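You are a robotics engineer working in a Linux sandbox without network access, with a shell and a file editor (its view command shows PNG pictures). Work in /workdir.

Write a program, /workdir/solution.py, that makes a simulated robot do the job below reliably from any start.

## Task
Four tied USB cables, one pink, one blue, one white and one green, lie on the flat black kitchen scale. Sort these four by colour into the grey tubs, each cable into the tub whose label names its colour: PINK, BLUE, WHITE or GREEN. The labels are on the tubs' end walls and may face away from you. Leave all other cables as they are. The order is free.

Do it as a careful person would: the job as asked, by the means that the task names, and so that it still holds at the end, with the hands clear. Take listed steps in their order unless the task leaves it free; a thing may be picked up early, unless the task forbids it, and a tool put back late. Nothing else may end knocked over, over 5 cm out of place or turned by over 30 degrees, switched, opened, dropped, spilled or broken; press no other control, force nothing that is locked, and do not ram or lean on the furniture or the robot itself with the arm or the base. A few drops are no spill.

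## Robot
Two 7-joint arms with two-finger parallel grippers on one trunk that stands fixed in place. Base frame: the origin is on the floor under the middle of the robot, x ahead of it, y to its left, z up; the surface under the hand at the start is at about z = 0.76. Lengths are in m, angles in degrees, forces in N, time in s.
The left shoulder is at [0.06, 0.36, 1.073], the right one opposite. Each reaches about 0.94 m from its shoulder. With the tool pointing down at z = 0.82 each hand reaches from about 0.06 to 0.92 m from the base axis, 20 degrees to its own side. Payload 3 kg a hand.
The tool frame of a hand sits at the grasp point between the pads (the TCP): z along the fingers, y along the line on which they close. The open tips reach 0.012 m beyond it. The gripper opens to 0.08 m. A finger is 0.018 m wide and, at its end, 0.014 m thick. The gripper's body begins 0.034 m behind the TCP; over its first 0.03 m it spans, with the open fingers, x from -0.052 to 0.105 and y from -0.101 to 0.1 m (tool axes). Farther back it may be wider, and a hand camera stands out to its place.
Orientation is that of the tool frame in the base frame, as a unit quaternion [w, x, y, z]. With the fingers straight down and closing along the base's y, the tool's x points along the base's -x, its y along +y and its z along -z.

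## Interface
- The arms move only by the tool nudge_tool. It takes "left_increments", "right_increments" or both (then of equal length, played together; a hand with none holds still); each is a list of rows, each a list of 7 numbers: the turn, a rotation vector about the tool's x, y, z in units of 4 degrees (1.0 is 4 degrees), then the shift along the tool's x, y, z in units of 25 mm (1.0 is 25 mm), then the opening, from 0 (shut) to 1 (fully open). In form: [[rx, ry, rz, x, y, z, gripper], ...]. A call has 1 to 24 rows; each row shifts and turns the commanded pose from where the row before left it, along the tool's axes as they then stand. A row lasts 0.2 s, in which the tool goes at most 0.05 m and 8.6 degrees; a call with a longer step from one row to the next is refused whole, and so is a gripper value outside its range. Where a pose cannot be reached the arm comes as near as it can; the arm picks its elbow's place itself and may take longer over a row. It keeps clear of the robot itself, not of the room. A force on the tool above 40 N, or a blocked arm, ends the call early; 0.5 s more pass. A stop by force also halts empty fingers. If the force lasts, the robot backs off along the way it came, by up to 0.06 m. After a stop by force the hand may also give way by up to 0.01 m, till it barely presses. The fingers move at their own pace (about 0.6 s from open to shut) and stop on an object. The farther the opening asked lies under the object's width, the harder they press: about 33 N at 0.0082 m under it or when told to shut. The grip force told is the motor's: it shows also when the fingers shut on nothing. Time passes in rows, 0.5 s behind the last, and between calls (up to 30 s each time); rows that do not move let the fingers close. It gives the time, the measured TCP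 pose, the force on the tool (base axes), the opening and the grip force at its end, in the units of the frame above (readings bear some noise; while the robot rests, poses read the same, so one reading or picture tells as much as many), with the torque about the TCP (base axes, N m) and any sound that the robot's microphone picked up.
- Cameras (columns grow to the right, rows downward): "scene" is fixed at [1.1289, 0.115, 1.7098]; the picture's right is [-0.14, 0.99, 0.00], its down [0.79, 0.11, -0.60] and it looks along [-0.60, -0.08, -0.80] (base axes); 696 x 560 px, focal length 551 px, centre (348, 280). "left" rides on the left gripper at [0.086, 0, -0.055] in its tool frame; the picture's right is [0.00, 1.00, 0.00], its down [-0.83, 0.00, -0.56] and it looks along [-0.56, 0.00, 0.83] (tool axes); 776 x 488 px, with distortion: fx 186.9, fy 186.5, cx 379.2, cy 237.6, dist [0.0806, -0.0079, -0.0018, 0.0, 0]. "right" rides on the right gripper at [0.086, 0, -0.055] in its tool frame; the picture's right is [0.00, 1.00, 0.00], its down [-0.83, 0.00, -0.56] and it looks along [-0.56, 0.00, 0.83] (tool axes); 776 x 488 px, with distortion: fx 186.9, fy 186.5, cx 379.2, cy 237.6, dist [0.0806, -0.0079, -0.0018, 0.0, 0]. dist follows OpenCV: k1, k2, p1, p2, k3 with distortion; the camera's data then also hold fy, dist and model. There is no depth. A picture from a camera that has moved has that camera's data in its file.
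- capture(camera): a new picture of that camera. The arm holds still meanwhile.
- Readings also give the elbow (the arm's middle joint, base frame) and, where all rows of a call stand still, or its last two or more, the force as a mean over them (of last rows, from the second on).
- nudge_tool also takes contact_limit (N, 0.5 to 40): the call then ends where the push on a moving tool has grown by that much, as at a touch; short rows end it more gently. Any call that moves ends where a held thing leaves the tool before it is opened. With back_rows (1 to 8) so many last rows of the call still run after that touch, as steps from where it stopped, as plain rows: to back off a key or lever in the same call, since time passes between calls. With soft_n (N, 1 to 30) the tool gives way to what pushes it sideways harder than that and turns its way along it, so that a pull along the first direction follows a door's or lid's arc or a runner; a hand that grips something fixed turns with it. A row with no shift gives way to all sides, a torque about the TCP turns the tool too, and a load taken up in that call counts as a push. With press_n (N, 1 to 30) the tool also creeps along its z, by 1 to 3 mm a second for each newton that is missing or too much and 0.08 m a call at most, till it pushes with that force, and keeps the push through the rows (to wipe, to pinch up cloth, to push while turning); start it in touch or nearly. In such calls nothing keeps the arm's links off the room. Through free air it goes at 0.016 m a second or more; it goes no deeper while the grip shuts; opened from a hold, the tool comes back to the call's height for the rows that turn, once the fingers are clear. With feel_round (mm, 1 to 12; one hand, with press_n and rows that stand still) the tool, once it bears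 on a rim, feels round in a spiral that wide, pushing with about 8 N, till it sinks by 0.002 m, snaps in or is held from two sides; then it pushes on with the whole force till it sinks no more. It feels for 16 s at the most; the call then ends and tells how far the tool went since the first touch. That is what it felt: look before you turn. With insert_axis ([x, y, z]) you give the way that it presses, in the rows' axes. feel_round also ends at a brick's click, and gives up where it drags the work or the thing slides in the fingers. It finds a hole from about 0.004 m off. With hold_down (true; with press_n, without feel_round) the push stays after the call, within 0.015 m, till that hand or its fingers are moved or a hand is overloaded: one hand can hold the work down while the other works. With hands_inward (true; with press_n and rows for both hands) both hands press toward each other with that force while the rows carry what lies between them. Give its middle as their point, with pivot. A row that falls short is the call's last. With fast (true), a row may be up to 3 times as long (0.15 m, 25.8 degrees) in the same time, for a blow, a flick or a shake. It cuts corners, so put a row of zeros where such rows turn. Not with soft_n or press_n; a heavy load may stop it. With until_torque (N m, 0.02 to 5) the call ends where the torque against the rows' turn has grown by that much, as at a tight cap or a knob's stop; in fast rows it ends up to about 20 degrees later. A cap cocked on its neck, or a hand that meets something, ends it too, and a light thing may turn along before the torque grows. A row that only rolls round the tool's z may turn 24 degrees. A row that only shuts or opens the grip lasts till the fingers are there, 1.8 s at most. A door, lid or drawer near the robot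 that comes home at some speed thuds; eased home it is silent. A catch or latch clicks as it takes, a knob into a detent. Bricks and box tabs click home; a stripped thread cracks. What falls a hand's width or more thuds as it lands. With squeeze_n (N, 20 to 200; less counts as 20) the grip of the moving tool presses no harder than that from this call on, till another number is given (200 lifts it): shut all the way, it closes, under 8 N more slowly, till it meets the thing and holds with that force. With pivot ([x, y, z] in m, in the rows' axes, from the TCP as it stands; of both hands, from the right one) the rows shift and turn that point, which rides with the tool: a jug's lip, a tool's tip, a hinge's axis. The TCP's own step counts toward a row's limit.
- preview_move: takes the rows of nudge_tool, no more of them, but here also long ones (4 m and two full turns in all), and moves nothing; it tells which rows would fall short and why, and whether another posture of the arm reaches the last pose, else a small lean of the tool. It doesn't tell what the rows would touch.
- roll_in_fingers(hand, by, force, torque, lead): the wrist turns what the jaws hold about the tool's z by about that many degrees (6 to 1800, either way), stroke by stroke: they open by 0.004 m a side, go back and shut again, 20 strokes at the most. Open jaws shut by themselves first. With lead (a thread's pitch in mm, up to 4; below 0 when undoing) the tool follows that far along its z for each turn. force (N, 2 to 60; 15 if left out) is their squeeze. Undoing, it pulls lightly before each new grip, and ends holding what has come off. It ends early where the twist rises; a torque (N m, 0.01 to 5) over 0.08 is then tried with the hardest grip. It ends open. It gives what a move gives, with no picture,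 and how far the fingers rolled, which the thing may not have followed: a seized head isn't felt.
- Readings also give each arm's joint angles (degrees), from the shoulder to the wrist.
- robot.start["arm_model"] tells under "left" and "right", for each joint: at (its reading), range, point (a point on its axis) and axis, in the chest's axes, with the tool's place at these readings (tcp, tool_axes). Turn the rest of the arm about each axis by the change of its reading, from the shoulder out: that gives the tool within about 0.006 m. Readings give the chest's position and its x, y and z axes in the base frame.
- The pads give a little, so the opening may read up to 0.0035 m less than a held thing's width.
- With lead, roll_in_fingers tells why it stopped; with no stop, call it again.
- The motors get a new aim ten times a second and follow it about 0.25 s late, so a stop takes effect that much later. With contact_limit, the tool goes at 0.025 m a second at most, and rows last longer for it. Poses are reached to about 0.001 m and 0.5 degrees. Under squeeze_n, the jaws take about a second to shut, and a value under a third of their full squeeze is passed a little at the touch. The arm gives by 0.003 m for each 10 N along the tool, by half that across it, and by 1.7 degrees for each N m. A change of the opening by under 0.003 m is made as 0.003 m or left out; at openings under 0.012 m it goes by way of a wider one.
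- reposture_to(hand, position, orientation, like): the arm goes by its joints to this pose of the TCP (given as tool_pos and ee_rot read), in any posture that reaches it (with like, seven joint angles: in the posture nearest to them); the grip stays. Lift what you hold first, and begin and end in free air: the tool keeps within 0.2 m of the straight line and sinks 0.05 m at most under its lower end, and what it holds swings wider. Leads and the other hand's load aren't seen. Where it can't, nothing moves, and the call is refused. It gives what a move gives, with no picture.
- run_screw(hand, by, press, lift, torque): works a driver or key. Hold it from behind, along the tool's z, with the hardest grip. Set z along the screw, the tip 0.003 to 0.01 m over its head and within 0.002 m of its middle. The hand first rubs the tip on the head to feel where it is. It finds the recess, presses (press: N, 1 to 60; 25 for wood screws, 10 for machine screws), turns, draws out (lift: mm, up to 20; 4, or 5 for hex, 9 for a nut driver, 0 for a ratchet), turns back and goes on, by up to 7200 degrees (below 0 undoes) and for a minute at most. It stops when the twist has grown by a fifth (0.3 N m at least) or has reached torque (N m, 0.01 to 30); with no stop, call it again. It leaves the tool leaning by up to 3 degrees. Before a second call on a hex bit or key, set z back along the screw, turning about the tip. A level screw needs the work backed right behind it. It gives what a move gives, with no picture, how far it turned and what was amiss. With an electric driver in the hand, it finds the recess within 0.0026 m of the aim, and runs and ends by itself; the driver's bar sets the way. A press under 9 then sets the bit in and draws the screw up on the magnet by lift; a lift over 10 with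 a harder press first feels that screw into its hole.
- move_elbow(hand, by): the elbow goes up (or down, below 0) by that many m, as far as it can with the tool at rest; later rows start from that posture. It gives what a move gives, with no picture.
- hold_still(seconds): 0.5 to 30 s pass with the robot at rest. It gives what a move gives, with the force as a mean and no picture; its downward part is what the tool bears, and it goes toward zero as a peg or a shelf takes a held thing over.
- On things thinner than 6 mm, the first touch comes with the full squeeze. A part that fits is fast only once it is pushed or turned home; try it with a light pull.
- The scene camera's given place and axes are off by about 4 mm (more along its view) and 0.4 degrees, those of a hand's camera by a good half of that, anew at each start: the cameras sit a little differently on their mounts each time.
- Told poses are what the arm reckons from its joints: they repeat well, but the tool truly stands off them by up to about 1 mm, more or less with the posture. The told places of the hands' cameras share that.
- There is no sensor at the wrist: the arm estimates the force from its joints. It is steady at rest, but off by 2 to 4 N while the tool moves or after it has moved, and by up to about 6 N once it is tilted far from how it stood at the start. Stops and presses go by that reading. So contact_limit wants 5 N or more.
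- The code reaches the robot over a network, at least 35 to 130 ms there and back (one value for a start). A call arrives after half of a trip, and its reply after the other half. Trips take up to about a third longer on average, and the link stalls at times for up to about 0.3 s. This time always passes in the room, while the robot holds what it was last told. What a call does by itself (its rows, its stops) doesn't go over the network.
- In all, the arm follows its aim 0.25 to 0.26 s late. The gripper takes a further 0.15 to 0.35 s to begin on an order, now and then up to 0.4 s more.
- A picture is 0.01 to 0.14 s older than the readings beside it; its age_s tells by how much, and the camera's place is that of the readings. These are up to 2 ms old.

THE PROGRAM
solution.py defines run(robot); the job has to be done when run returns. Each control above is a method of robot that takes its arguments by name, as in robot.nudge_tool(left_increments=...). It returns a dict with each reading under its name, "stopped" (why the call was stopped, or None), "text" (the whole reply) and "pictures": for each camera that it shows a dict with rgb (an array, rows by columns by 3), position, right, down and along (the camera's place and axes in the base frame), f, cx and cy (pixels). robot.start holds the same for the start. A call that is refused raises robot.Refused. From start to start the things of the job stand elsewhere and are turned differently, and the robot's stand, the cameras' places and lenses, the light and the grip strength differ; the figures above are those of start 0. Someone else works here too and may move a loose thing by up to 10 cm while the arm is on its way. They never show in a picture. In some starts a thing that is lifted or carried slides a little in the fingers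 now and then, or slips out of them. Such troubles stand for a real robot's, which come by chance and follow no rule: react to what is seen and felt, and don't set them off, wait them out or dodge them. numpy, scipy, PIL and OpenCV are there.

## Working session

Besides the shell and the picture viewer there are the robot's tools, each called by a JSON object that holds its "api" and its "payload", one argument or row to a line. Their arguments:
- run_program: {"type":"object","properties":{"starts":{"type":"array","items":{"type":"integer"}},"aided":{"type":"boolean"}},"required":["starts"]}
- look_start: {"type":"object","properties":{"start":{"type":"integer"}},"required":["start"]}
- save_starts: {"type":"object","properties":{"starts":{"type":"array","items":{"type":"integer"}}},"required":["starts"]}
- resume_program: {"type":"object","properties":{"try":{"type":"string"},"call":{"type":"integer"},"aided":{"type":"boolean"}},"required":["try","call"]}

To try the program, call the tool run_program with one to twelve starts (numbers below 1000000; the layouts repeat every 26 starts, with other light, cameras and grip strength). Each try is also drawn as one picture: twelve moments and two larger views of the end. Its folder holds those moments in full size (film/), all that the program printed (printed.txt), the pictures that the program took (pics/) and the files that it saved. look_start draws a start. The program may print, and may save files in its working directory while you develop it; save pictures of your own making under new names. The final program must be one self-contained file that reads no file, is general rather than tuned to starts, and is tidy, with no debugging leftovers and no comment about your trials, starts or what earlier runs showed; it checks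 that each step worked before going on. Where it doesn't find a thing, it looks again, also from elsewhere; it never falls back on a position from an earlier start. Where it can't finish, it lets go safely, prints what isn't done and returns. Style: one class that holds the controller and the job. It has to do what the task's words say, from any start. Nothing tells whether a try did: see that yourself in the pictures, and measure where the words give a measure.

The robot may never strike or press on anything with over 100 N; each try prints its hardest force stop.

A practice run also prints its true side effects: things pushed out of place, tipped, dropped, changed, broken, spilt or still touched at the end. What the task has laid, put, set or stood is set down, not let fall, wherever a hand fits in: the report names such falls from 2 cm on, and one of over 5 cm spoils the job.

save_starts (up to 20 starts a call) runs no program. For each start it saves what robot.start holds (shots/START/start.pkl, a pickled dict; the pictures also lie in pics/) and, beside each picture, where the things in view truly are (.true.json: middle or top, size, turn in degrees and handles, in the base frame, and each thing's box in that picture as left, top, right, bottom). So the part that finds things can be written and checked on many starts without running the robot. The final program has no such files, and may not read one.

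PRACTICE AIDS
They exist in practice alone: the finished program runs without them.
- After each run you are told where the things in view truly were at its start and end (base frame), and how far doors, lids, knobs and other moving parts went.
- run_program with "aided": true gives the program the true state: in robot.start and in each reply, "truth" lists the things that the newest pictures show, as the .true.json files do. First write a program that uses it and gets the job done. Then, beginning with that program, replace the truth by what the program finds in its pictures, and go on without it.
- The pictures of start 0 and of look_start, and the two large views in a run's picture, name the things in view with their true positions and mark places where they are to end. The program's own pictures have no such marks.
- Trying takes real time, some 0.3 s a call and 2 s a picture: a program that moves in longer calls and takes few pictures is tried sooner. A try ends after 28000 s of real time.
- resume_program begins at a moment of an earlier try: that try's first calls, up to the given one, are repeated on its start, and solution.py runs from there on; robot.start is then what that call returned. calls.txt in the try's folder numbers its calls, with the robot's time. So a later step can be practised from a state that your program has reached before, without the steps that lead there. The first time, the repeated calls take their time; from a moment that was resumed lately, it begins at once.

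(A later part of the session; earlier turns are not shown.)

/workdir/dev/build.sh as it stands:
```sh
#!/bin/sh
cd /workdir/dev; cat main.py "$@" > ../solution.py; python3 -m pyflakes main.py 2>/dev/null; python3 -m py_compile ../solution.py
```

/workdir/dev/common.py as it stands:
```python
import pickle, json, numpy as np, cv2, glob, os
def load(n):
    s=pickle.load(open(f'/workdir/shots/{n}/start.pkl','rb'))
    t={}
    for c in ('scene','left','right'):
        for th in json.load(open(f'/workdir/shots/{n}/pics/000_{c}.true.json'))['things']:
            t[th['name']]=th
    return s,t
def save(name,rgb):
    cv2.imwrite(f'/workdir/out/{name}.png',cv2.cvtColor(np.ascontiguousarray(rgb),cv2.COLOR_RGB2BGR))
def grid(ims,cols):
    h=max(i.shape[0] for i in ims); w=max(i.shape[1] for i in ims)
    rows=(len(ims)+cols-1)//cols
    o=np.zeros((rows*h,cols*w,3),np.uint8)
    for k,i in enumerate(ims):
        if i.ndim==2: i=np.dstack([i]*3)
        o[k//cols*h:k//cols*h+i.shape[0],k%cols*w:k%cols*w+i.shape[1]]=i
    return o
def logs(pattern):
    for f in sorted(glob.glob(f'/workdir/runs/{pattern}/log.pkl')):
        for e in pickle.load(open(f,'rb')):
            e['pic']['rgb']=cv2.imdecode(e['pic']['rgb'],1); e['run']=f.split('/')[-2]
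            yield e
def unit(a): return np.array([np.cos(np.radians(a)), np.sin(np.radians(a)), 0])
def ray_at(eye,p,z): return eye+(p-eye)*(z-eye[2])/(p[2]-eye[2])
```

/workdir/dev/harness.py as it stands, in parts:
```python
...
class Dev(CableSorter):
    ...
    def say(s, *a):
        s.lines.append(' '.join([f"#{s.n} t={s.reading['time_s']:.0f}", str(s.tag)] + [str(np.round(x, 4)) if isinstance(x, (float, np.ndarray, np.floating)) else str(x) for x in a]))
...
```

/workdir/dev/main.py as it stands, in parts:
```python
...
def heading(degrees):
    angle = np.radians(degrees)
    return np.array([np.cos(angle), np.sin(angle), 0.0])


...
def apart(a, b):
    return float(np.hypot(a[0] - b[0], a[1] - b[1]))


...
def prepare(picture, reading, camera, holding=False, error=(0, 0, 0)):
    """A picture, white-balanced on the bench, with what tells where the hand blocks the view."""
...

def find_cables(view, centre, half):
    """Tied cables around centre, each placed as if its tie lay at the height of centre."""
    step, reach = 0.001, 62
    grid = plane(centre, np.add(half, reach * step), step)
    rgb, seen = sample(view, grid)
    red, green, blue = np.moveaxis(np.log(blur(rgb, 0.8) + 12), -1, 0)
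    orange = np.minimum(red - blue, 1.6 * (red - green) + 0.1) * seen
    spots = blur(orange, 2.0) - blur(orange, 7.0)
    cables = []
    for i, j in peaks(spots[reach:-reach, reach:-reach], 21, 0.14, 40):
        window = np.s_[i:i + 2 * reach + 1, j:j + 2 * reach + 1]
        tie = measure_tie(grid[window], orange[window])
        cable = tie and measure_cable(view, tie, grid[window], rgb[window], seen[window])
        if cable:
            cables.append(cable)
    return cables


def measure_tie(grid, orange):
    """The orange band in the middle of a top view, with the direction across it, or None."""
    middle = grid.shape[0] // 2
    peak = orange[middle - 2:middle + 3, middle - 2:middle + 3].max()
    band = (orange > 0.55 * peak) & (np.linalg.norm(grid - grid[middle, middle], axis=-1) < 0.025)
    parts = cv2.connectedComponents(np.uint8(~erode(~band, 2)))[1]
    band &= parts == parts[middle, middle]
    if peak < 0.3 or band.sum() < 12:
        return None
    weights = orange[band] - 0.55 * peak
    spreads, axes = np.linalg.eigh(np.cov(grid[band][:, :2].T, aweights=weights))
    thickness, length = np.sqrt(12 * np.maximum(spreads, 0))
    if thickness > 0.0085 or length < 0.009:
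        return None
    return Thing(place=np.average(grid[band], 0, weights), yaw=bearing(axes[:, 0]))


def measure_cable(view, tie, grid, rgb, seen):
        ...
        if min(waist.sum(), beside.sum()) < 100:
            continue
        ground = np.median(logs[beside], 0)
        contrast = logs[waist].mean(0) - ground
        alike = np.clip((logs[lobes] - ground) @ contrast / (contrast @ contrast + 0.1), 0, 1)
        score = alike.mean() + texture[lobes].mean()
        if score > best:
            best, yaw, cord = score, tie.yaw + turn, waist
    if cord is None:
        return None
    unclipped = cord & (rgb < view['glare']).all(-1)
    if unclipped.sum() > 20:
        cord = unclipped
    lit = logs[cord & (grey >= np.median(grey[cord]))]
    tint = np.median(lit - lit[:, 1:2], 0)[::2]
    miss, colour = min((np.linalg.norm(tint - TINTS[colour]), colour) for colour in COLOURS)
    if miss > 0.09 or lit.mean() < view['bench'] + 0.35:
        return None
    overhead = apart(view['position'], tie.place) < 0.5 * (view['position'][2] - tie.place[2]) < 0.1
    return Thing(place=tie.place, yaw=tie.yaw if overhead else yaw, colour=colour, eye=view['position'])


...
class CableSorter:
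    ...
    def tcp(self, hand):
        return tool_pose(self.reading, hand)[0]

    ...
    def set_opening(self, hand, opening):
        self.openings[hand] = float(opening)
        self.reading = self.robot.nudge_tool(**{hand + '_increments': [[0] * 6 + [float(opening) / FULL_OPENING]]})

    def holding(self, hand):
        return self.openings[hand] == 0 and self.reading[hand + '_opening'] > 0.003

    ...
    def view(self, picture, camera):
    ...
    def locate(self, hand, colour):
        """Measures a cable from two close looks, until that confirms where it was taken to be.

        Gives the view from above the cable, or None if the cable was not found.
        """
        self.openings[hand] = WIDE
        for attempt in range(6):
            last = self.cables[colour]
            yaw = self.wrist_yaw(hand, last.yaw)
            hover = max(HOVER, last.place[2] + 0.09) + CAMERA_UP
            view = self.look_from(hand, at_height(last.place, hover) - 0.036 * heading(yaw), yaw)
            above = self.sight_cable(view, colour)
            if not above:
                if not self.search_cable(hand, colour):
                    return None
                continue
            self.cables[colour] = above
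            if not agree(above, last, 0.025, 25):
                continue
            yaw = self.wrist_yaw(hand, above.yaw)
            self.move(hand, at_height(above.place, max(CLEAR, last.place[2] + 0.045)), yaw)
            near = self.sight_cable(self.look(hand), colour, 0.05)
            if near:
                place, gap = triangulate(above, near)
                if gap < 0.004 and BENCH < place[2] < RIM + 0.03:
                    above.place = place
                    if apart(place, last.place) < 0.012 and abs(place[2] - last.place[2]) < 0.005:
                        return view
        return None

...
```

{"api": "run_program", "payload": {
  "starts": [18,19,20,22,23,24,25,1001,1002,1003,1004,1005],
  "aided": true
}}

```text
start 18: the program ran to its end; ended at 141 s after 103 calls; force stops 0; side effects: none; picture: runs/007_start18/film.png
truly, at the start (base frame, m): pink tied USB cable middle [0.495, -0.049, 0.786], turned -90.0 degrees; tub marked PINK middle [0.644, 0.307, 0.782], turned -97.0 degrees; blue tied USB cable middle [0.55, -0.05, 0.785], turned -90.0 degrees; tub marked BLUE middle [0.577, 0.126, 0.782], turned -71.0 degrees; white tied USB cable middle [0.606, -0.049, 0.785], turned -90.0 degrees; tub marked WHITE middle [0.6, -0.23, 0.782], turned -90.0 degrees; green tied USB cable middle [0.661, -0.05, 0.785], turned -90.0 degrees; tub marked GREEN middle [0.639, -0.395, 0.782], turned -148.0 degrees; kitchen scale tare button middle [0.494, -0.105, 0.779], slid to -0.0 (shut 0.0, open 0.002); kitchen scale middle [0.58, -0.05, 0.769], turned -90.0 degrees; glass dipping dish middle [0.8, -0.185, 0.77], turned -90.0 degrees; green small USB plug middle [0.737, -0.084, 0.764], turned -122.0 degrees; soldering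 iron cord middle [0.845, -0.319, 0.768]; green untied USB cable middle [0.789, -0.05, 0.764]; blue small USB plug middle [0.854, -0.125, 0.764], turned -112.0 degrees; green wide USB plug middle [0.741, -0.005, 0.763], turned 114.0 degrees
truly, at the end (base frame, m): pink tied USB cable middle [0.641, 0.304, 0.771], turned -9.0 degrees; tub marked PINK middle [0.644, 0.307, 0.782], turned -97.0 degrees; blue tied USB cable middle [0.578, 0.128, 0.771], turned -160.0 degrees; tub marked BLUE middle [0.577, 0.126, 0.782], turned -71.0 degrees; white tied USB cable middle [0.6, -0.229, 0.771], turned -4.0 degrees; tub marked WHITE middle [0.6, -0.23, 0.782], turned -90.0 degrees; green tied USB cable middle [0.638, -0.396, 0.771], turned -55.0 degrees; tub marked GREEN middle [0.639, -0.395, 0.782], turned -148.0 degrees; kitchen scale tare button middle [0.494, -0.105, 0.779], slid to -0.0 (shut 0.0, open 0.002); rosin dish middle [0.811, 0.273, 0.763], turned -90.0 degrees
truly, parts that move: kitchen scale tare button slides from 0 (shut) to 2 (open) mm: -0 at the start, -0 to -0 on the way, -0 at the end; holder jaw slides from 0 (shut) to 30 (open) mm: -0 at the start, -0 to -0 on the way, -0 at the end
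Done: each of the four cables lies in its tub.

calls 103 pics 32 t 141.2

start 19: the program ran to its end; ended at 153 s after 110 calls; force stops 0; side effects: none; picture: runs/007_start19/film.png
truly, at the start (base frame, m): pink tied USB cable middle [0.545, 0.051, 0.786], turned -90.0 degrees; tub marked PINK middle [0.628, 0.407, 0.782], turned 179.0 degrees; blue tied USB cable middle [0.6, 0.05, 0.785], turned -90.0 degrees; tub marked BLUE middle [0.666, 0.22, 0.782], turned -87.0 degrees; white tied USB cable middle [0.656, 0.051, 0.785], turned -90.0 degrees; tub marked WHITE middle [0.696, -0.116, 0.782], turned 84.0 degrees; green tied USB cable middle [0.724, 0.069, 0.785], turned -88.0 degrees; tub marked GREEN middle [0.705, -0.272, 0.782], turned -108.0 degrees; kitchen scale tare button middle [0.544, -0.005, 0.779], slid to -0.0 (shut 0.0, open 0.002); kitchen scale middle [0.63, 0.05, 0.769], turned -90.0 degrees; copper wool tip cleaner middle [0.82, 0.243, 0.776], turned -90.0 degrees; green small USB plug middle [0.787, 0.016, 0.764], turned -122.0 degrees; glass dipping dish middle [0.85, -0.085, 0.77], turned -90.0 degrees; holder jaw middle [0.854, 0.318, 0.776], slid to -0.0 (shut 0.0, open 0.03); circuit board holder middle [0.855, 0.317, 0.769], turned -112.0 degrees; green wide USB plug middle [0.791, 0.095, 0.763], turned 114.0 degrees
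truly, at the end (base frame, m): pink tied USB cable middle [0.67, 0.38, 0.771], turned -92.0 degrees; tub marked PINK middle [0.672, 0.378, 0.782], turned 179.0 degrees; blue tied USB cable middle [0.668, 0.223, 0.771], turned -177.0 degrees; tub marked BLUE middle [0.666, 0.22, 0.782], turned -87.0 degrees; white tied USB cable middle [0.696, -0.116, 0.771], turned -8.0 degrees; tub marked WHITE middle [0.696, -0.116, 0.782], turned 84.0 degrees; green tied USB cable middle [0.707, -0.272, 0.771], turned -16.0 degrees; tub marked GREEN middle [0.705, -0.272, 0.782], turned -108.0 degrees
truly, parts that move: kitchen scale tare button slides from 0 (shut) to 2 (open) mm: -0 at the start, -0 to -0 on the way, -0 at the end; holder jaw slides from 0 (shut) to 30 (open) mm: -0 at the start, -0 to -0 on the way, -0 at the end
Done: each of the four cables lies in its tub.
#3 t=10 ('label', '') !! moved tub marked PINK [0.628, 0.407, 0.782] 179.0 [0.672, 0.378, 0.782] 179.0
#3 t=10 ('label', '') !! tub tub marked PINK False 0.0533 0.0
calls 110 pics 35 t 153.3

start 20: the program ran to its end; ended at 135 s after 107 calls; force stops 0; side effects: none; picture: runs/007_start20/film.png
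truly, at the start (base frame, m): pink tied USB cable middle [0.545, -0.049, 0.786], turned -90.0 degrees; tub marked PINK middle [0.625, 0.356, 0.782], turned -9.0 degrees; blue tied USB cable middle [0.6, -0.05, 0.785], turned -90.0 degrees; tub marked BLUE middle [0.63, 0.173, 0.782], turned 8.0 degrees; white tied USB cable middle [0.656, -0.049, 0.785], turned -90.0 degrees; tub marked WHITE middle [0.625, -0.229, 0.782], turned 117.0 degrees; green tied USB cable middle [0.711, -0.05, 0.785], turned -90.0 degrees; tub marked GREEN middle [0.665, -0.411, 0.782], turned -72.0 degrees; kitchen scale tare button middle [0.544, -0.105, 0.779], slid to -0.0 (shut 0.0, open 0.002); kitchen scale middle [0.63, -0.05, 0.769], turned -90.0 degrees; green small USB plug middle [0.787, -0.084, 0.764], turned -122.0 degrees; glass dipping dish middle [0.85, -0.185, 0.77], turned -90.0 degrees; green wide USB plug middle [0.791, -0.005, 0.763], turned 114.0 degrees; loose orange rubber ring middle [0.857, -0.126, 0.761]; green untied USB cable middle [0.839, -0.05, 0.764]
truly, at the end (base frame, m): pink tied USB cable middle [0.623, 0.358, 0.771], turned -99.0 degrees; tub marked PINK middle [0.625, 0.356, 0.782], turned -9.0 degrees; blue tied USB cable middle [0.628, 0.174, 0.771], turned -81.0 degrees; tub marked BLUE middle [0.63, 0.173, 0.782], turned 8.0 degrees; white tied USB cable middle [0.623, -0.228, 0.771], turned -158.0 degrees; tub marked WHITE middle [0.625, -0.229, 0.782], turned 117.0 degrees; green tied USB cable middle [0.663, -0.407, 0.771], turned -159.0 degrees; tub marked GREEN middle [0.665, -0.411, 0.782], turned -72.0 degrees; kitchen scale tare button middle [0.544, -0.105, 0.779], slid to -0.0 (shut 0.0, open 0.002)
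truly, parts that move: kitchen scale tare button slides from 0 (shut) to 2 (open) mm: -0 at the start, -0 to -0 on the way, -0 at the end; holder jaw slides from 0 (shut) to 30 (open) mm: -0 at the start, -0 to -0 on the way, -0 at the end
Done: each of the four cables lies in its tub.

calls 107 pics 33 t 134.9

start 22: the program ran to its end; ended at 134 s after 105 calls; force stops 0; side effects: none; picture: runs/007_start22/film.png
truly, at the start (base frame, m): pink tied USB cable middle [0.545, -0.03, 0.787], turned -87.0 degrees; tub marked PINK middle [0.642, 0.345, 0.782], turned -50.0 degrees; blue tied USB cable middle [0.6, 0.0, 0.785], turned -90.0 degrees; tub marked BLUE middle [0.65, 0.18, 0.782], turned -90.0 degrees; white tied USB cable middle [0.656, 0.001, 0.785], turned -90.0 degrees; tub marked WHITE middle [0.692, -0.183, 0.782], turned -83.0 degrees; green tied USB cable middle [0.711, 0.0, 0.785], turned -90.0 degrees; tub marked GREEN middle [0.634, -0.322, 0.782], turned 100.0 degrees; kitchen scale tare button middle [0.544, -0.055, 0.779], slid to -0.0 (shut 0.0, open 0.002); kitchen scale middle [0.63, 0.0, 0.769], turned -90.0 degrees; glass dipping dish middle [0.85, -0.135, 0.77], turned -90.0 degrees; green small USB plug middle [0.787, -0.034, 0.764], turned -122.0 degrees; copper wool tip cleaner middle [0.82, 0.193, 0.776], turned -90.0 degrees; loose orange rubber ring middle [0.857, -0.076, 0.761]; soldering iron cord middle [0.895, -0.269, 0.768]; green untied USB cable middle [0.839, 0.0, 0.764]
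truly, at the end (base frame, m): pink tied USB cable middle [0.641, 0.347, 0.771], turned -141.0 degrees; tub marked PINK middle [0.642, 0.345, 0.782], turned -50.0 degrees; blue tied USB cable middle [0.652, 0.182, 0.771], turned -180.0 degrees; tub marked BLUE middle [0.65, 0.18, 0.782], turned -90.0 degrees; white tied USB cable middle [0.69, -0.181, 0.771], turned -176.0 degrees; tub marked WHITE middle [0.692, -0.183, 0.782], turned -83.0 degrees; green tied USB cable middle [0.631, -0.321, 0.771], turned -169.0 degrees; tub marked GREEN middle [0.634, -0.322, 0.782], turned 100.0 degrees
truly, parts that move: kitchen scale tare button slides from 0 (shut) to 2 (open) mm: -0 at the start, -0 to -0 on the way, -0 at the end; holder jaw slides from 0 (shut) to 30 (open) mm: -0 at the start, -0 to -0 on the way, -0 at the end
Done: each of the four cables lies in its tub.

calls 105 pics 32 t 133.4

start 23: the program ran to its end; ended at 147 s after 109 calls; force stops 0; side effects: none; picture: runs/007_start23/film.png
truly, at the start (base frame, m): pink tied USB cable middle [0.495, 0.001, 0.786], turned -90.0 degrees; tub marked PINK middle [0.64, 0.424, 0.782], turned -41.0 degrees; blue tied USB cable middle [0.55, 0.0, 0.785], turned -90.0 degrees; tub marked BLUE middle [0.6, 0.18, 0.782], turned -90.0 degrees; white tied USB cable middle [0.606, 0.001, 0.785], turned -90.0 degrees; tub marked WHITE middle [0.6, -0.18, 0.782], turned -90.0 degrees; green tied USB cable middle [0.661, 0.0, 0.785], turned -90.0 degrees; tub marked GREEN middle [0.612, -0.341, 0.782], turned 112.0 degrees; kitchen scale tare button middle [0.494, -0.055, 0.779], slid to -0.0 (shut 0.0, open 0.002); kitchen scale middle [0.58, 0.0, 0.769], turned -90.0 degrees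; copper wool tip cleaner middle [0.77, 0.193, 0.776], turned -90.0 degrees; holder jaw middle [0.804, 0.267, 0.776], slid to -0.0 (shut 0.0, open 0.03); circuit board holder middle [0.805, 0.267, 0.769], turned -112.0 degrees; green small USB plug middle [0.737, -0.034, 0.764], turned -122.0 degrees; rosin dish middle [0.812, 0.323, 0.763], turned -90.0 degrees; lamp shade middle [0.975, 0.288, 0.984], turned to -0.0 degrees (shut -25.0, open 35.0)
truly, at the end (base frame, m): pink tied USB cable middle [0.639, 0.426, 0.771], turned -132.0 degrees; tub marked PINK middle [0.64, 0.424, 0.782], turned -41.0 degrees; blue tied USB cable middle [0.602, 0.178, 0.771], turned -177.0 degrees; tub marked BLUE middle [0.6, 0.18, 0.782], turned -90.0 degrees; white tied USB cable middle [0.601, -0.181, 0.771], turned -180.0 degrees; tub marked WHITE middle [0.6, -0.18, 0.782], turned -90.0 degrees; green tied USB cable middle [0.612, -0.339, 0.771], turned -156.0 degrees; tub marked GREEN middle [0.612, -0.341, 0.782], turned 112.0 degrees; rosin dish middle [0.812, 0.323, 0.763], turned -90.0 degrees; holder jaw middle [0.804, 0.267, 0.776], slid to -0.0 (shut 0.0, open 0.03); circuit board holder middle [0.805, 0.267, 0.769], turned -112.0 degrees; copper wool tip cleaner middle [0.77, 0.193, 0.776], turned -90.0 degrees
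truly, parts that move: kitchen scale tare button slides from 0 (shut) to 2 (open) mm: -0 at the start, -0 to -0 on the way, -0 at the end; holder jaw slides from 0 (shut) to 30 (open) mm: -0 at the start, -0 to -0 on the way, -0 at the end; lamp shade turns from -25 (shut) to 35 (open) degrees: -0 at the start, -0 to -0 on the way, -0 at the end
Done: each of the four cables lies in its tub.

calls 109 pics 33 t 146.8

start 24: the program ran to its end; ended at 159 s after 120 calls; force stops 0; side effects: none; picture: runs/007_start24/film.png
truly, at the start (base frame, m): pink tied USB cable middle [0.545, 0.001, 0.786], turned -90.0 degrees; tub marked PINK middle [0.679, 0.405, 0.782], turned -123.0 degrees; blue tied USB cable middle [0.6, 0.0, 0.785], turned -90.0 degrees; tub marked BLUE middle [0.662, 0.204, 0.782], turned -9.0 degrees; white tied USB cable middle [0.656, 0.001, 0.785], turned -90.0 degrees; tub marked WHITE middle [0.626, -0.179, 0.782], turned -116.0 degrees; green tied USB cable middle [0.711, 0.001, 0.785], turned -90.0 degrees; tub marked GREEN middle [0.639, -0.36, 0.782], turned 70.0 degrees; kitchen scale tare button middle [0.544, -0.055, 0.779], slid to -0.0 (shut 0.0, open 0.002); glass dipping dish middle [0.85, -0.135, 0.77], turned -90.0 degrees; kitchen scale middle [0.63, 0.0, 0.769], turned -90.0 degrees; soldering iron cord middle [0.895, -0.269, 0.768]; green small USB plug middle [0.787, -0.034, 0.764], turned -122.0 degrees; loose orange rubber ring middle [0.857, -0.075, 0.761]
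truly, at the end (base frame, m): pink tied USB cable middle [0.677, 0.404, 0.771], turned -33.0 degrees; tub marked PINK middle [0.679, 0.405, 0.782], turned -123.0 degrees; blue tied USB cable middle [0.66, 0.205, 0.771], turned -99.0 degrees; tub marked BLUE middle [0.662, 0.204, 0.782], turned -9.0 degrees; white tied USB cable middle [0.626, -0.183, 0.771], turned -30.0 degrees; tub marked WHITE middle [0.626, -0.179, 0.782], turned -116.0 degrees; green tied USB cable middle [0.638, -0.361, 0.771], turned -18.0 degrees; tub marked GREEN middle [0.639, -0.36, 0.782], turned 70.0 degrees
truly, parts that move: kitchen scale tare button slides from 0 (shut) to 2 (open) mm: -0 at the start, -0 to -0 on the way, -0 at the end; soldering station switch turns from -12 (shut) to 12 (open) degrees: -12 at the start, -12 to -12 on the way, -12 at the end; holder jaw slides from 0 (shut) to 30 (open) mm: -0 at the start, -0 to -0 on the way, -0 at the end; nipper handle turns from 0 (shut) to 22 (open) degrees: -0 at the start, -0 to -0 on the way, -0 at the end; soldering heat dial turns from 0 (shut) to 270 (open) degrees: 0 at the start, 0 to 0 on the way, 0 at the end
Done: each of the four cables lies in its tub.
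#72 t=104 ('locate', 'green') !! search True [ 0.6395 -0.3604  0.776 ]
#76 t=107 ('locate', 'green') !! locate True 4 [ 0.6391 -0.3595  0.7782] 163 ([0.638, -0.361, 0.771], -18.0, 0)
#104 t=140 ('locate', 'green') !! search True [ 0.6387 -0.3608  0.7782]
#108 t=143 ('locate', 'green') !! locate True 4 [ 0.64   -0.36    0.7761] 162 ([0.638, -0.361, 0.771], -18.0, 0)
calls 120 pics 39 t 158.6

start 25: the program ran to its end; ended at 143 s after 111 calls; force stops 0; side effects: none; picture: runs/007_start25/film.png
truly, at the start (base frame, m): pink tied USB cable middle [0.487, -0.019, 0.786], turned -86.0 degrees; tub marked PINK middle [0.604, 0.42, 0.782], turned 65.0 degrees; blue tied USB cable middle [0.55, 0.0, 0.785], turned -90.0 degrees; tub marked BLUE middle [0.583, 0.183, 0.782], turned -65.0 degrees; white tied USB cable middle [0.606, 0.001, 0.785], turned -90.0 degrees; tub marked WHITE middle [0.63, -0.161, 0.782], turned -90.0 degrees; green tied USB cable middle [0.661, 0.0, 0.785], turned -90.0 degrees; tub marked GREEN middle [0.628, -0.327, 0.782], turned -62.0 degrees; kitchen scale tare button middle [0.494, -0.055, 0.779], slid to -0.0 (shut 0.0, open 0.002); kitchen scale middle [0.58, 0.0, 0.769], turned -90.0 degrees; holder jaw middle [0.804, 0.267, 0.776], slid to -0.0 (shut 0.0, open 0.03); copper wool tip cleaner middle [0.77, 0.193, 0.776], turned -90.0 degrees; circuit board holder middle [0.805, 0.267, 0.769], turned -112.0 degrees; lamp shade middle [0.975, 0.288, 0.984], turned to -0.0 degrees (shut -25.0, open 35.0); rosin dish middle [0.812, 0.323, 0.763], turned -90.0 degrees; green small USB plug middle [0.737, -0.034, 0.764], turned -122.0 degrees
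truly, at the end (base frame, m): pink tied USB cable middle [0.6, 0.419, 0.771], turned -25.0 degrees; tub marked PINK middle [0.604, 0.42, 0.782], turned 65.0 degrees; blue tied USB cable middle [0.583, 0.185, 0.771], turned -155.0 degrees; tub marked BLUE middle [0.583, 0.183, 0.782], turned -65.0 degrees; white tied USB cable middle [0.631, -0.157, 0.771], turned -179.0 degrees; tub marked WHITE middle [0.63, -0.161, 0.782], turned -90.0 degrees; green tied USB cable middle [0.627, -0.324, 0.771], turned -150.0 degrees; tub marked GREEN middle [0.628, -0.327, 0.782], turned -62.0 degrees; rosin dish middle [0.812, 0.323, 0.763], turned -90.0 degrees; holder jaw middle [0.804, 0.267, 0.776], slid to -0.0 (shut 0.0, open 0.03); circuit board holder middle [0.805, 0.267, 0.769], turned -112.0 degrees; copper wool tip cleaner middle [0.77, 0.193, 0.776], turned -90.0 degrees
truly, parts that move: kitchen scale tare button slides from 0 (shut) to 2 (open) mm: -0 at the start, -0 to -0 on the way, -0 at the end; holder jaw slides from 0 (shut) to 30 (open) mm: -0 at the start, -0 to -0 on the way, -0 at the end; lamp shade turns from -25 (shut) to 35 (open) degrees: -0 at the start, -0 to -0 on the way, -0 at the end
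Done: each of the four cables lies in its tub.
#8 t=17 ('label', '') !! tub tub marked PINK False 0.0028 -1.0
calls 111 pics 34 t 142.6

start 1001: the program ran to its end; ended at 140 s after 108 calls; force stops 0; side effects: none; picture: runs/007_start1001/film.png
truly, at the start (base frame, m): pink tied USB cable middle [0.595, 0.001, 0.786], turned -90.0 degrees; tub marked PINK middle [0.684, 0.397, 0.782], turned 38.0 degrees; blue tied USB cable middle [0.65, 0.0, 0.785], turned -90.0 degrees; tub marked BLUE middle [0.7, 0.18, 0.782], turned -90.0 degrees; white tied USB cable middle [0.706, 0.001, 0.785], turned -90.0 degrees; tub marked WHITE middle [0.7, -0.18, 0.782], turned -90.0 degrees; green tied USB cable middle [0.761, 0.0, 0.785], turned -90.0 degrees; tub marked GREEN middle [0.67, -0.335, 0.782], turned -121.0 degrees; kitchen scale middle [0.68, 0.0, 0.769], turned -90.0 degrees; kitchen scale tare button middle [0.594, -0.055, 0.779], slid to -0.0 (shut 0.0, open 0.002); copper wool tip cleaner middle [0.87, 0.193, 0.776], turned -90.0 degrees
truly, at the end (base frame, m): pink tied USB cable middle [0.681, 0.398, 0.771], turned -53.0 degrees; tub marked PINK middle [0.684, 0.397, 0.782], turned 38.0 degrees; blue tied USB cable middle [0.702, 0.183, 0.771], turned -180.0 degrees; tub marked BLUE middle [0.7, 0.18, 0.782], turned -90.0 degrees; white tied USB cable middle [0.699, -0.178, 0.771], turned 176.0 degrees; tub marked WHITE middle [0.7, -0.18, 0.782], turned -90.0 degrees; green tied USB cable middle [0.671, -0.337, 0.771], turned -29.0 degrees; tub marked GREEN middle [0.67, -0.335, 0.782], turned -121.0 degrees
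truly, parts that move: kitchen scale tare button slides from 0 (shut) to 2 (open) mm: -0 at the start, -0 to -0 on the way, -0 at the end; holder jaw slides from 0 (shut) to 30 (open) mm: -0 at the start, -0 to -0 on the way, -0 at the end; soldering station switch turns from -12 (shut) to 12 (open) degrees: -12 at the start, -12 to -12 on the way, -12 at the end
Done: each of the four cables lies in its tub.

calls 108 pics 33 t 140.4

start 1002: the program ran to its end; ended at 152 s after 109 calls; force stops 0; side effects: none; picture: runs/007_start1002/film.png
truly, at the start (base frame, m): pink tied USB cable middle [0.595, -0.049, 0.786], turned -90.0 degrees; tub marked PINK middle [0.735, 0.262, 0.782], turned -172.0 degrees; blue tied USB cable middle [0.65, -0.05, 0.785], turned -90.0 degrees; tub marked BLUE middle [0.683, 0.107, 0.782], turned 84.0 degrees; white tied USB cable middle [0.703, -0.025, 0.785], turned 91.0 degrees; tub marked WHITE middle [0.74, -0.233, 0.782], turned -85.0 degrees; green tied USB cable middle [0.761, -0.05, 0.785], turned -90.0 degrees; tub marked GREEN middle [0.739, -0.419, 0.782], turned -141.0 degrees; kitchen scale middle [0.68, -0.05, 0.769], turned -90.0 degrees; copper wool tip cleaner middle [0.87, 0.143, 0.776], turned -90.0 degrees; kitchen scale tare button middle [0.594, -0.105, 0.779], slid to -0.0 (shut 0.0, open 0.002); holder jaw middle [0.904, 0.217, 0.776], slid to -0.0 (shut 0.0, open 0.03); green wide USB plug middle [0.841, -0.005, 0.763], turned 114.0 degrees; circuit board holder middle [0.905, 0.217, 0.769], turned -112.0 degrees; rosin dish middle [0.911, 0.273, 0.763], turned -90.0 degrees; green small USB plug middle [0.837, -0.084, 0.764], turned -122.0 degrees
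truly, at the end (base frame, m): pink tied USB cable middle [0.732, 0.262, 0.771], turned -82.0 degrees; tub marked PINK middle [0.735, 0.262, 0.782], turned -172.0 degrees; blue tied USB cable middle [0.682, 0.105, 0.771], turned -6.0 degrees; tub marked BLUE middle [0.683, 0.107, 0.782], turned 84.0 degrees; white tied USB cable middle [0.736, -0.235, 0.771], turned 4.0 degrees; tub marked WHITE middle [0.74, -0.233, 0.782], turned -85.0 degrees; green tied USB cable middle [0.737, -0.42, 0.771], turned -49.0 degrees; tub marked GREEN middle [0.739, -0.419, 0.782], turned -141.0 degrees; kitchen scale tare button middle [0.594, -0.105, 0.779], slid to -0.0 (shut 0.0, open 0.002)
truly, parts that move: kitchen scale tare button slides from 0 (shut) to 2 (open) mm: -0 at the start, -0 to -0 on the way, -0 at the end; holder jaw slides from 0 (shut) to 30 (open) mm: -0 at the start, -0 to -0 on the way, -0 at the end; soldering heat dial turns from 0 (shut) to 270 (open) degrees: 0 at the start, 0 to 0 on the way, 0 at the end; soldering station switch turns from -12 (shut) to 12 (open) degrees: -12 at the start, -12 to -12 on the way, -12 at the end
Done: each of the four cables lies in its tub.

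calls 109 pics 34 t 151.6

start 1003: the program ran to its end; ended at 152 s after 115 calls; force stops 0; side effects: none; picture: runs/007_start1003/film.png
truly, at the start (base frame, m): pink tied USB cable middle [0.495, 0.001, 0.786], turned -90.0 degrees; tub marked PINK middle [0.574, 0.413, 0.782], turned 150.0 degrees; blue tied USB cable middle [0.55, 0.0, 0.785], turned -90.0 degrees; tub marked BLUE middle [0.574, 0.193, 0.782], turned 176.0 degrees; white tied USB cable middle [0.606, 0.001, 0.785], turned -90.0 degrees; tub marked WHITE middle [0.574, -0.187, 0.782], turned -112.0 degrees; green tied USB cable middle [0.661, 0.0, 0.785], turned -90.0 degrees; tub marked GREEN middle [0.567, -0.354, 0.782], turned 69.0 degrees; soldering iron cord middle [0.845, -0.269, 0.768]; glass dipping dish middle [0.8, -0.135, 0.77], turned -90.0 degrees; kitchen scale middle [0.58, 0.0, 0.769], turned -90.0 degrees; kitchen scale tare button middle [0.494, -0.055, 0.779], slid to -0.0 (shut 0.0, open 0.002); copper wool tip cleaner middle [0.77, 0.193, 0.776], turned -90.0 degrees; green small USB plug middle [0.737, -0.034, 0.764], turned -122.0 degrees; holder jaw middle [0.804, 0.267, 0.776], slid to -0.0 (shut 0.0, open 0.03); green wide USB plug middle [0.741, 0.045, 0.763], turned 114.0 degrees
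truly, at the end (base frame, m): pink tied USB cable middle [0.573, 0.416, 0.771], turned -120.0 degrees; tub marked PINK middle [0.574, 0.413, 0.782], turned 150.0 degrees; blue tied USB cable middle [0.571, 0.195, 0.771], turned -94.0 degrees; tub marked BLUE middle [0.574, 0.193, 0.782], turned 176.0 degrees; white tied USB cable middle [0.575, -0.189, 0.771], turned -24.0 degrees; tub marked WHITE middle [0.574, -0.187, 0.782], turned -112.0 degrees; green tied USB cable middle [0.568, -0.356, 0.771], turned -19.0 degrees; tub marked GREEN middle [0.567, -0.354, 0.782], turned 69.0 degrees; rosin dish middle [0.812, 0.323, 0.763], turned -90.0 degrees; holder jaw middle [0.804, 0.267, 0.776], slid to -0.0 (shut 0.0, open 0.03); circuit board holder middle [0.805, 0.267, 0.769], turned -112.0 degrees; copper wool tip cleaner middle [0.77, 0.193, 0.776], turned -90.0 degrees
truly, parts that move: kitchen scale tare button slides from 0 (shut) to 2 (open) mm: -0 at the start, -0 to -0 on the way, -0 at the end; holder jaw slides from 0 (shut) to 30 (open) mm: -0 at the start, -0 to -0 on the way, -0 at the end; soldering station switch turns from -12 (shut) to 12 (open) degrees: -12 at the start, -12 to -12 on the way, -12 at the end
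Done: each of the four cables lies in its tub.

calls 115 pics 36 t 151.5

start 1004: the program ran to its end; ended at 142 s after 112 calls; force stops 0; side effects: none; picture: runs/007_start1004/film.png
truly, at the start (base frame, m): pink tied USB cable middle [0.495, 0.001, 0.786], turned -90.0 degrees; tub marked PINK middle [0.588, 0.383, 0.782], turned -100.0 degrees; blue tied USB cable middle [0.55, 0.0, 0.785], turned -90.0 degrees; tub marked BLUE middle [0.6, 0.18, 0.782], turned -90.0 degrees; white tied USB cable middle [0.606, 0.001, 0.785], turned -90.0 degrees; tub marked WHITE middle [0.595, -0.199, 0.782], turned 103.0 degrees; green tied USB cable middle [0.661, 0.0, 0.785], turned -90.0 degrees; tub marked GREEN middle [0.611, -0.36, 0.782], turned 110.0 degrees; kitchen scale tare button middle [0.494, -0.055, 0.779], slid to -0.0 (shut 0.0, open 0.002); kitchen scale middle [0.58, 0.0, 0.769], turned -90.0 degrees; copper wool tip cleaner middle [0.77, 0.193, 0.776], turned -90.0 degrees; green wide USB plug middle [0.741, 0.045, 0.763], turned 114.0 degrees; holder jaw middle [0.804, 0.267, 0.776], slid to -0.0 (shut 0.0, open 0.03); circuit board holder middle [0.805, 0.267, 0.769], turned -112.0 degrees; green small USB plug middle [0.737, -0.034, 0.764], turned -122.0 degrees; green untied USB cable middle [0.789, 0.0, 0.764]
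truly, at the end (base frame, m): pink tied USB cable middle [0.585, 0.382, 0.771], turned -11.0 degrees; tub marked PINK middle [0.588, 0.383, 0.782], turned -100.0 degrees; blue tied USB cable middle [0.597, 0.179, 0.771], turned 0.0 degrees; tub marked BLUE middle [0.6, 0.18, 0.782], turned -90.0 degrees; white tied USB cable middle [0.596, -0.196, 0.771], turned -170.0 degrees; tub marked WHITE middle [0.595, -0.199, 0.782], turned 103.0 degrees; green tied USB cable middle [0.611, -0.358, 0.771], turned -158.0 degrees; tub marked GREEN middle [0.611, -0.36, 0.782], turned 110.0 degrees; rosin dish middle [0.812, 0.323, 0.763], turned -90.0 degrees; holder jaw middle [0.804, 0.267, 0.776], slid to -0.0 (shut 0.0, open 0.03); circuit board holder middle [0.805, 0.267, 0.769], turned -112.0 degrees; copper wool tip cleaner middle [0.77, 0.193, 0.776], turned -90.0 degrees
truly, parts that move: kitchen scale tare button slides from 0 (shut) to 2 (open) mm: -0 at the start, -0 to -0 on the way, -0 at the end; holder jaw slides from 0 (shut) to 30 (open) mm: -0 at the start, -0 to -0 on the way, -0 at the end; soldering station switch turns from -12 (shut) to 12 (open) degrees: -12 at the start, -12 to -12 on the way, -12 at the end
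Done: each of the four cables lies in its tub.
#4 t=14 ('label', '') !! tub tub marked GREEN False 0.0036 -1.0
#6 t=16 ('label', '') !! tub tub marked WHITE False 0.0014 0.0
calls 112 pics 34 t 141.6

start 1005: the program ran to its end; ended at 133 s after 107 calls; force stops 0; side effects: none; picture: runs/007_start1005/film.png
truly, at the start (base frame, m): pink tied USB cable middle [0.545, 0.001, 0.786], turned -90.0 degrees; tub marked PINK middle [0.621, 0.397, 0.782], turned -76.0 degrees; blue tied USB cable middle [0.6, 0.0, 0.785], turned -90.0 degrees; tub marked BLUE middle [0.633, 0.161, 0.782], turned 88.0 degrees; white tied USB cable middle [0.656, 0.001, 0.785], turned -90.0 degrees; tub marked WHITE middle [0.658, -0.194, 0.782], turned -89.0 degrees; green tied USB cable middle [0.711, 0.001, 0.785], turned -90.0 degrees; tub marked GREEN middle [0.621, -0.371, 0.782], turned 142.0 degrees; kitchen scale middle [0.63, 0.0, 0.769], turned -90.0 degrees; kitchen scale tare button middle [0.544, -0.055, 0.779], slid to -0.0 (shut 0.0, open 0.002); soldering iron cord middle [0.895, -0.269, 0.768]; glass dipping dish middle [0.85, -0.135, 0.77], turned -90.0 degrees; copper wool tip cleaner middle [0.82, 0.193, 0.776], turned -90.0 degrees; green wide USB plug middle [0.791, 0.045, 0.763], turned 114.0 degrees; green small USB plug middle [0.787, -0.034, 0.764], turned -122.0 degrees; loose orange rubber ring middle [0.857, -0.075, 0.761]
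truly, at the end (base frame, m): pink tied USB cable middle [0.624, 0.4, 0.771], turned -167.0 degrees; tub marked PINK middle [0.621, 0.397, 0.782], turned -76.0 degrees; blue tied USB cable middle [0.633, 0.159, 0.771], turned -2.0 degrees; tub marked BLUE middle [0.633, 0.161, 0.782], turned 88.0 degrees; white tied USB cable middle [0.655, -0.193, 0.771], turned 176.0 degrees; tub marked WHITE middle [0.658, -0.194, 0.782], turned -89.0 degrees; green tied USB cable middle [0.62, -0.37, 0.771], turned -126.0 degrees; tub marked GREEN middle [0.621, -0.371, 0.782], turned 142.0 degrees
truly, parts that move: kitchen scale tare button slides from 0 (shut) to 2 (open) mm: -0 at the start, -0 to -0 on the way, -0 at the end; holder jaw slides from 0 (shut) to 30 (open) mm: -0 at the start, -0 to -0 on the way, -0 at the end; straight tweezers leaf turns from 0 (shut) to 3 (open) degrees: -0 at the start, -0 to -0 on the way, -0 at the end
Done: each of the four cables lies in its tub.

calls 107 pics 33 t 133.2
```

```bash
cd /workdir/dev; cat > t21.py <<'E'
from common import *; import main as M; from main import *; import sys
np.set_printoptions(precision=3,suppress=True,linewidth=200)
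src=open('main.py').read()
src=src.replace("    if thickness > 0.0085","    DBG.append(('tie',round(float(peak),2),round(thickness*1e3,1),round(length*1e3,1)))\n    if thickness > 0.0085").replace("    if cord is None:","    DBG.append(('score',round(float(best),2)))\n    if cord is None:").replace("    if miss > 0.09","    DBG.append((colour,tint.round(3),round(float(miss),3),round(float(lit.mean()-view['bench']),2)))\n    if miss > 0.09")
G={'DBG':[]}; exec(src,G)
ims=[]
for run,ns in eval(sys.argv[1]).items():
  for e in logs(run):
    if e['n'] in ns:
        V=prepare(e['pic'],e['read'],e['cam'],e['holding'],e['error']); x=e['truth'][e['tag'][1]+' tied USB cable']; G['DBG'].clear()
        f=G['find_cables'](V,np.add(x['centre'],[0,0,.005]),(.02,.02)); print(run,e['n'],e['tag'],x['centre'],x['tilt'],len(f),G['DBG'])
        ims.append(e['pic']['rgb'])
save('z',grid(ims,2))
E
python3 t21.py "{'007_start24':(70,72,74,76)}"; python3 - <<'E'
import glob,re,numpy as np
z=[]
for f in sorted(glob.glob('/workdir/runs/007*/trace.txt')):
    v=[float(re.findall(r'[-\d.e]+',l.split('array(')[1])[2]) for l in open(f) if 'over True' in l]; print(f.split('/')[3],v, [l.split()[3] for l in open(f) if '.. stop' in l and "'pick'" in l])
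E
```

```text
007_start24 70 ('locate', 'green') [0.638, -0.361, 0.771] 0 0 [('tie', 1.15, np.float64(3.0), np.float64(13.9)), ('score', 1.3), ('green', array([-0.233, -0.067], dtype=float32), 0.014, 0.34)]
007_start24 72 ('locate', 'green') [0.638, -0.361, 0.771] 0 1 [('tie', 0.99, np.float64(3.3), np.float64(13.2)), ('score', 1.18), ('green', array([-0.244, -0.085], dtype=float32), 0.014, 0.87)]
007_start24 74 ('locate', 'green') [0.638, -0.361, 0.771] 0 1 [('tie', 1.15, np.float64(3.0), np.float64(14.2)), ('score', 1.25), ('green', array([-0.242, -0.085], dtype=float32), 0.013, 0.94)]
007_start24 76 ('locate', 'green') [0.638, -0.361, 0.771] 0 1 [('tie', 1.2, np.float64(4.2), np.float64(13.5)), ('score', 1.27), ('green', array([-0.245, -0.089], dtype=float32), 0.018, 0.66)]
007_start1001 [0.0091, 0.0065, 0.0107, 0.0107] []
007_start1002 [0.0059, 0.0064, 0.0132, 0.0068] []
007_start1003 [0.0079, 0.0112, 0.0072, 0.0065] []
007_start1004 [0.0118, 0.0092, 0.0138, 0.0073] []
007_start1005 [0.0048, 0.0084, 0.0064, 0.0049] []
007_start18 [0.0057, 0.0079, 0.0068, 0.0105] []
007_start19 [0.0064, 0.0052, 0.0064, 0.0082] []
007_start20 [0.0056, 0.0064, 0.0062, 0.0073] []
007_start22 [0.0054, 0.0072, 0.0065, 0.006] []
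007_start23 [0.0038, 0.0081, 0.006, 0.007] []
007_start24 [0.006, 0.0068, 0.0067, 0.0068] []
007_start25 [0.0056, 0.0064, 0.0068, 0.0078] []
```

View /workdir/out/z.png

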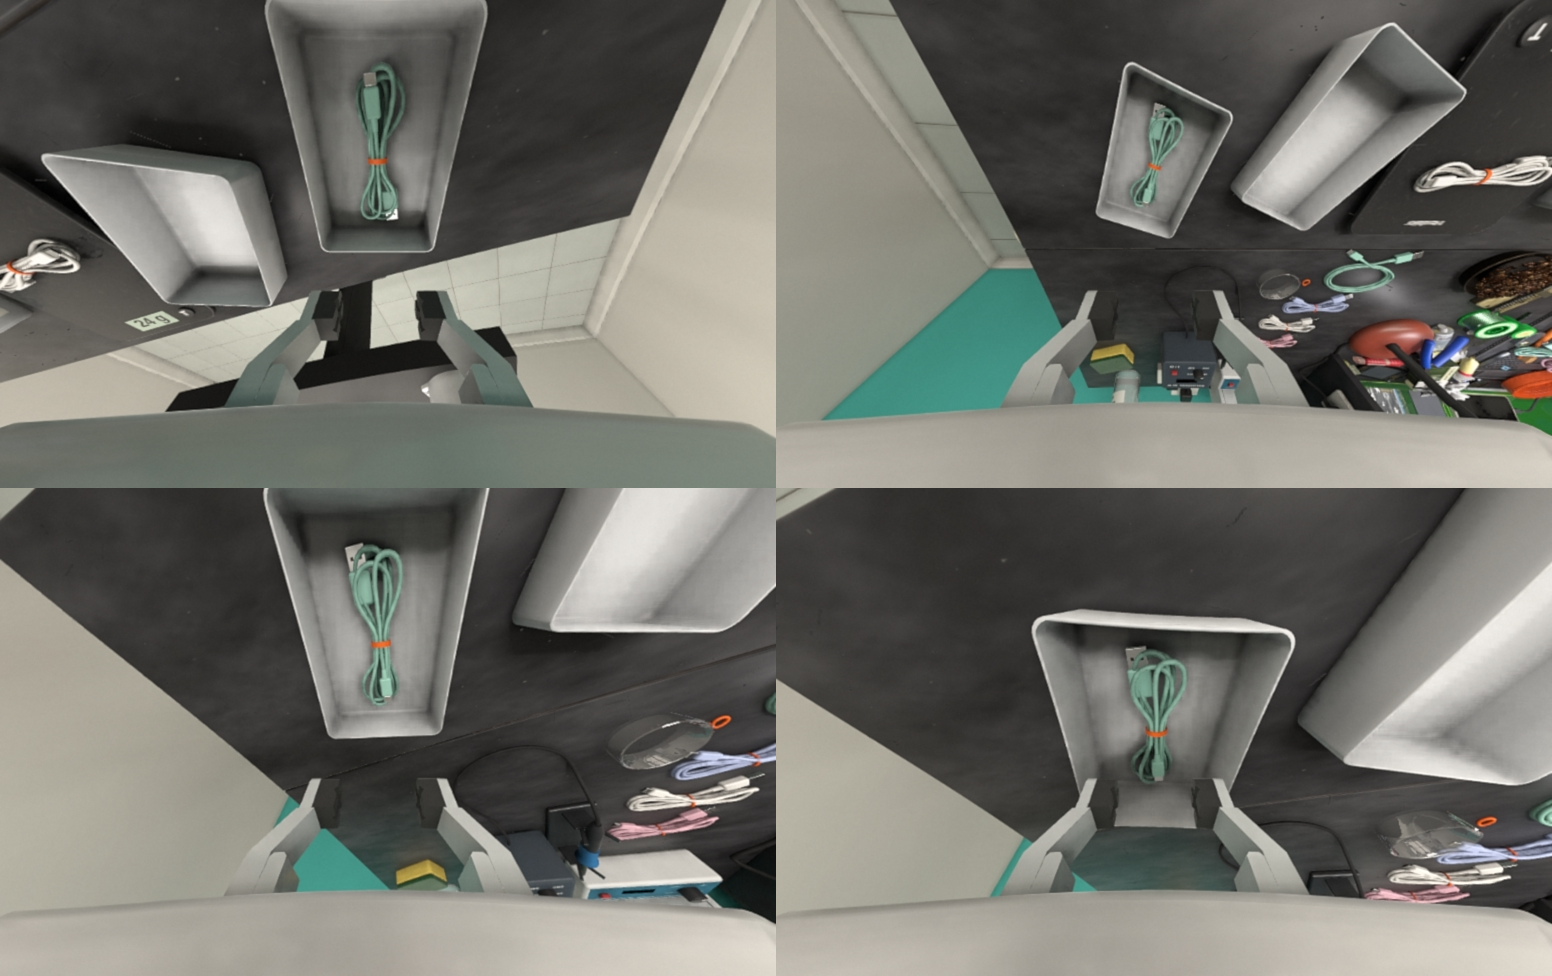

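```bash
cd /workdir/dev; python3 - <<'E'
s=open('main.py').read()
s=s.replace("if miss > 0.09 or lit.mean() < view['bench'] + 0.35:","if miss > 0.09 or lit.mean() < view['bench'] + (0.35 if colour == 'white' else 0):")
s=s.replace("hover) - 0.036 * heading(yaw)","hover) - 0.045 * heading(yaw)")
open('main.py','w').write(s)
E
cat > drop.py <<'E'


class Dropper(Dev):
    def __init__(s, robot):
        super().__init__(robot); s.rng = np.random.default_rng(int(abs(robot.start['left_tool_pos'][0]) * 1e4)); s.dropped = {}
    def move(s, hand, place, yaw=None, **kw):
        c = s.tag[1]
        if s.tag[0] == 'overtub' and s.holding(hand) and not kw and s.dropped.get(c, 0) < 1 and apart(place, s.tcp(hand)) > 0.08:
            s.dropped[c] = s.dropped.get(c, 0) + 1
            rows = s.rows(hand, place, yaw); k = int(s.rng.uniform(0, 0.9) * len(rows)); rows = rows[:min(k + 2, 24)]
            for r in rows[k:]: r[6] = 0.5
            s.reading = s.robot.nudge_tool(**{hand + '_increments': rows}); s.set_opening(hand, 0); s.say('!! DROP', k, s.tcp(hand))
            return False
        return super().move(hand, place, yaw, **kw)
Dev = Dropper
E
./build.sh harness.py drop.py
```

```text
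(no output)
```

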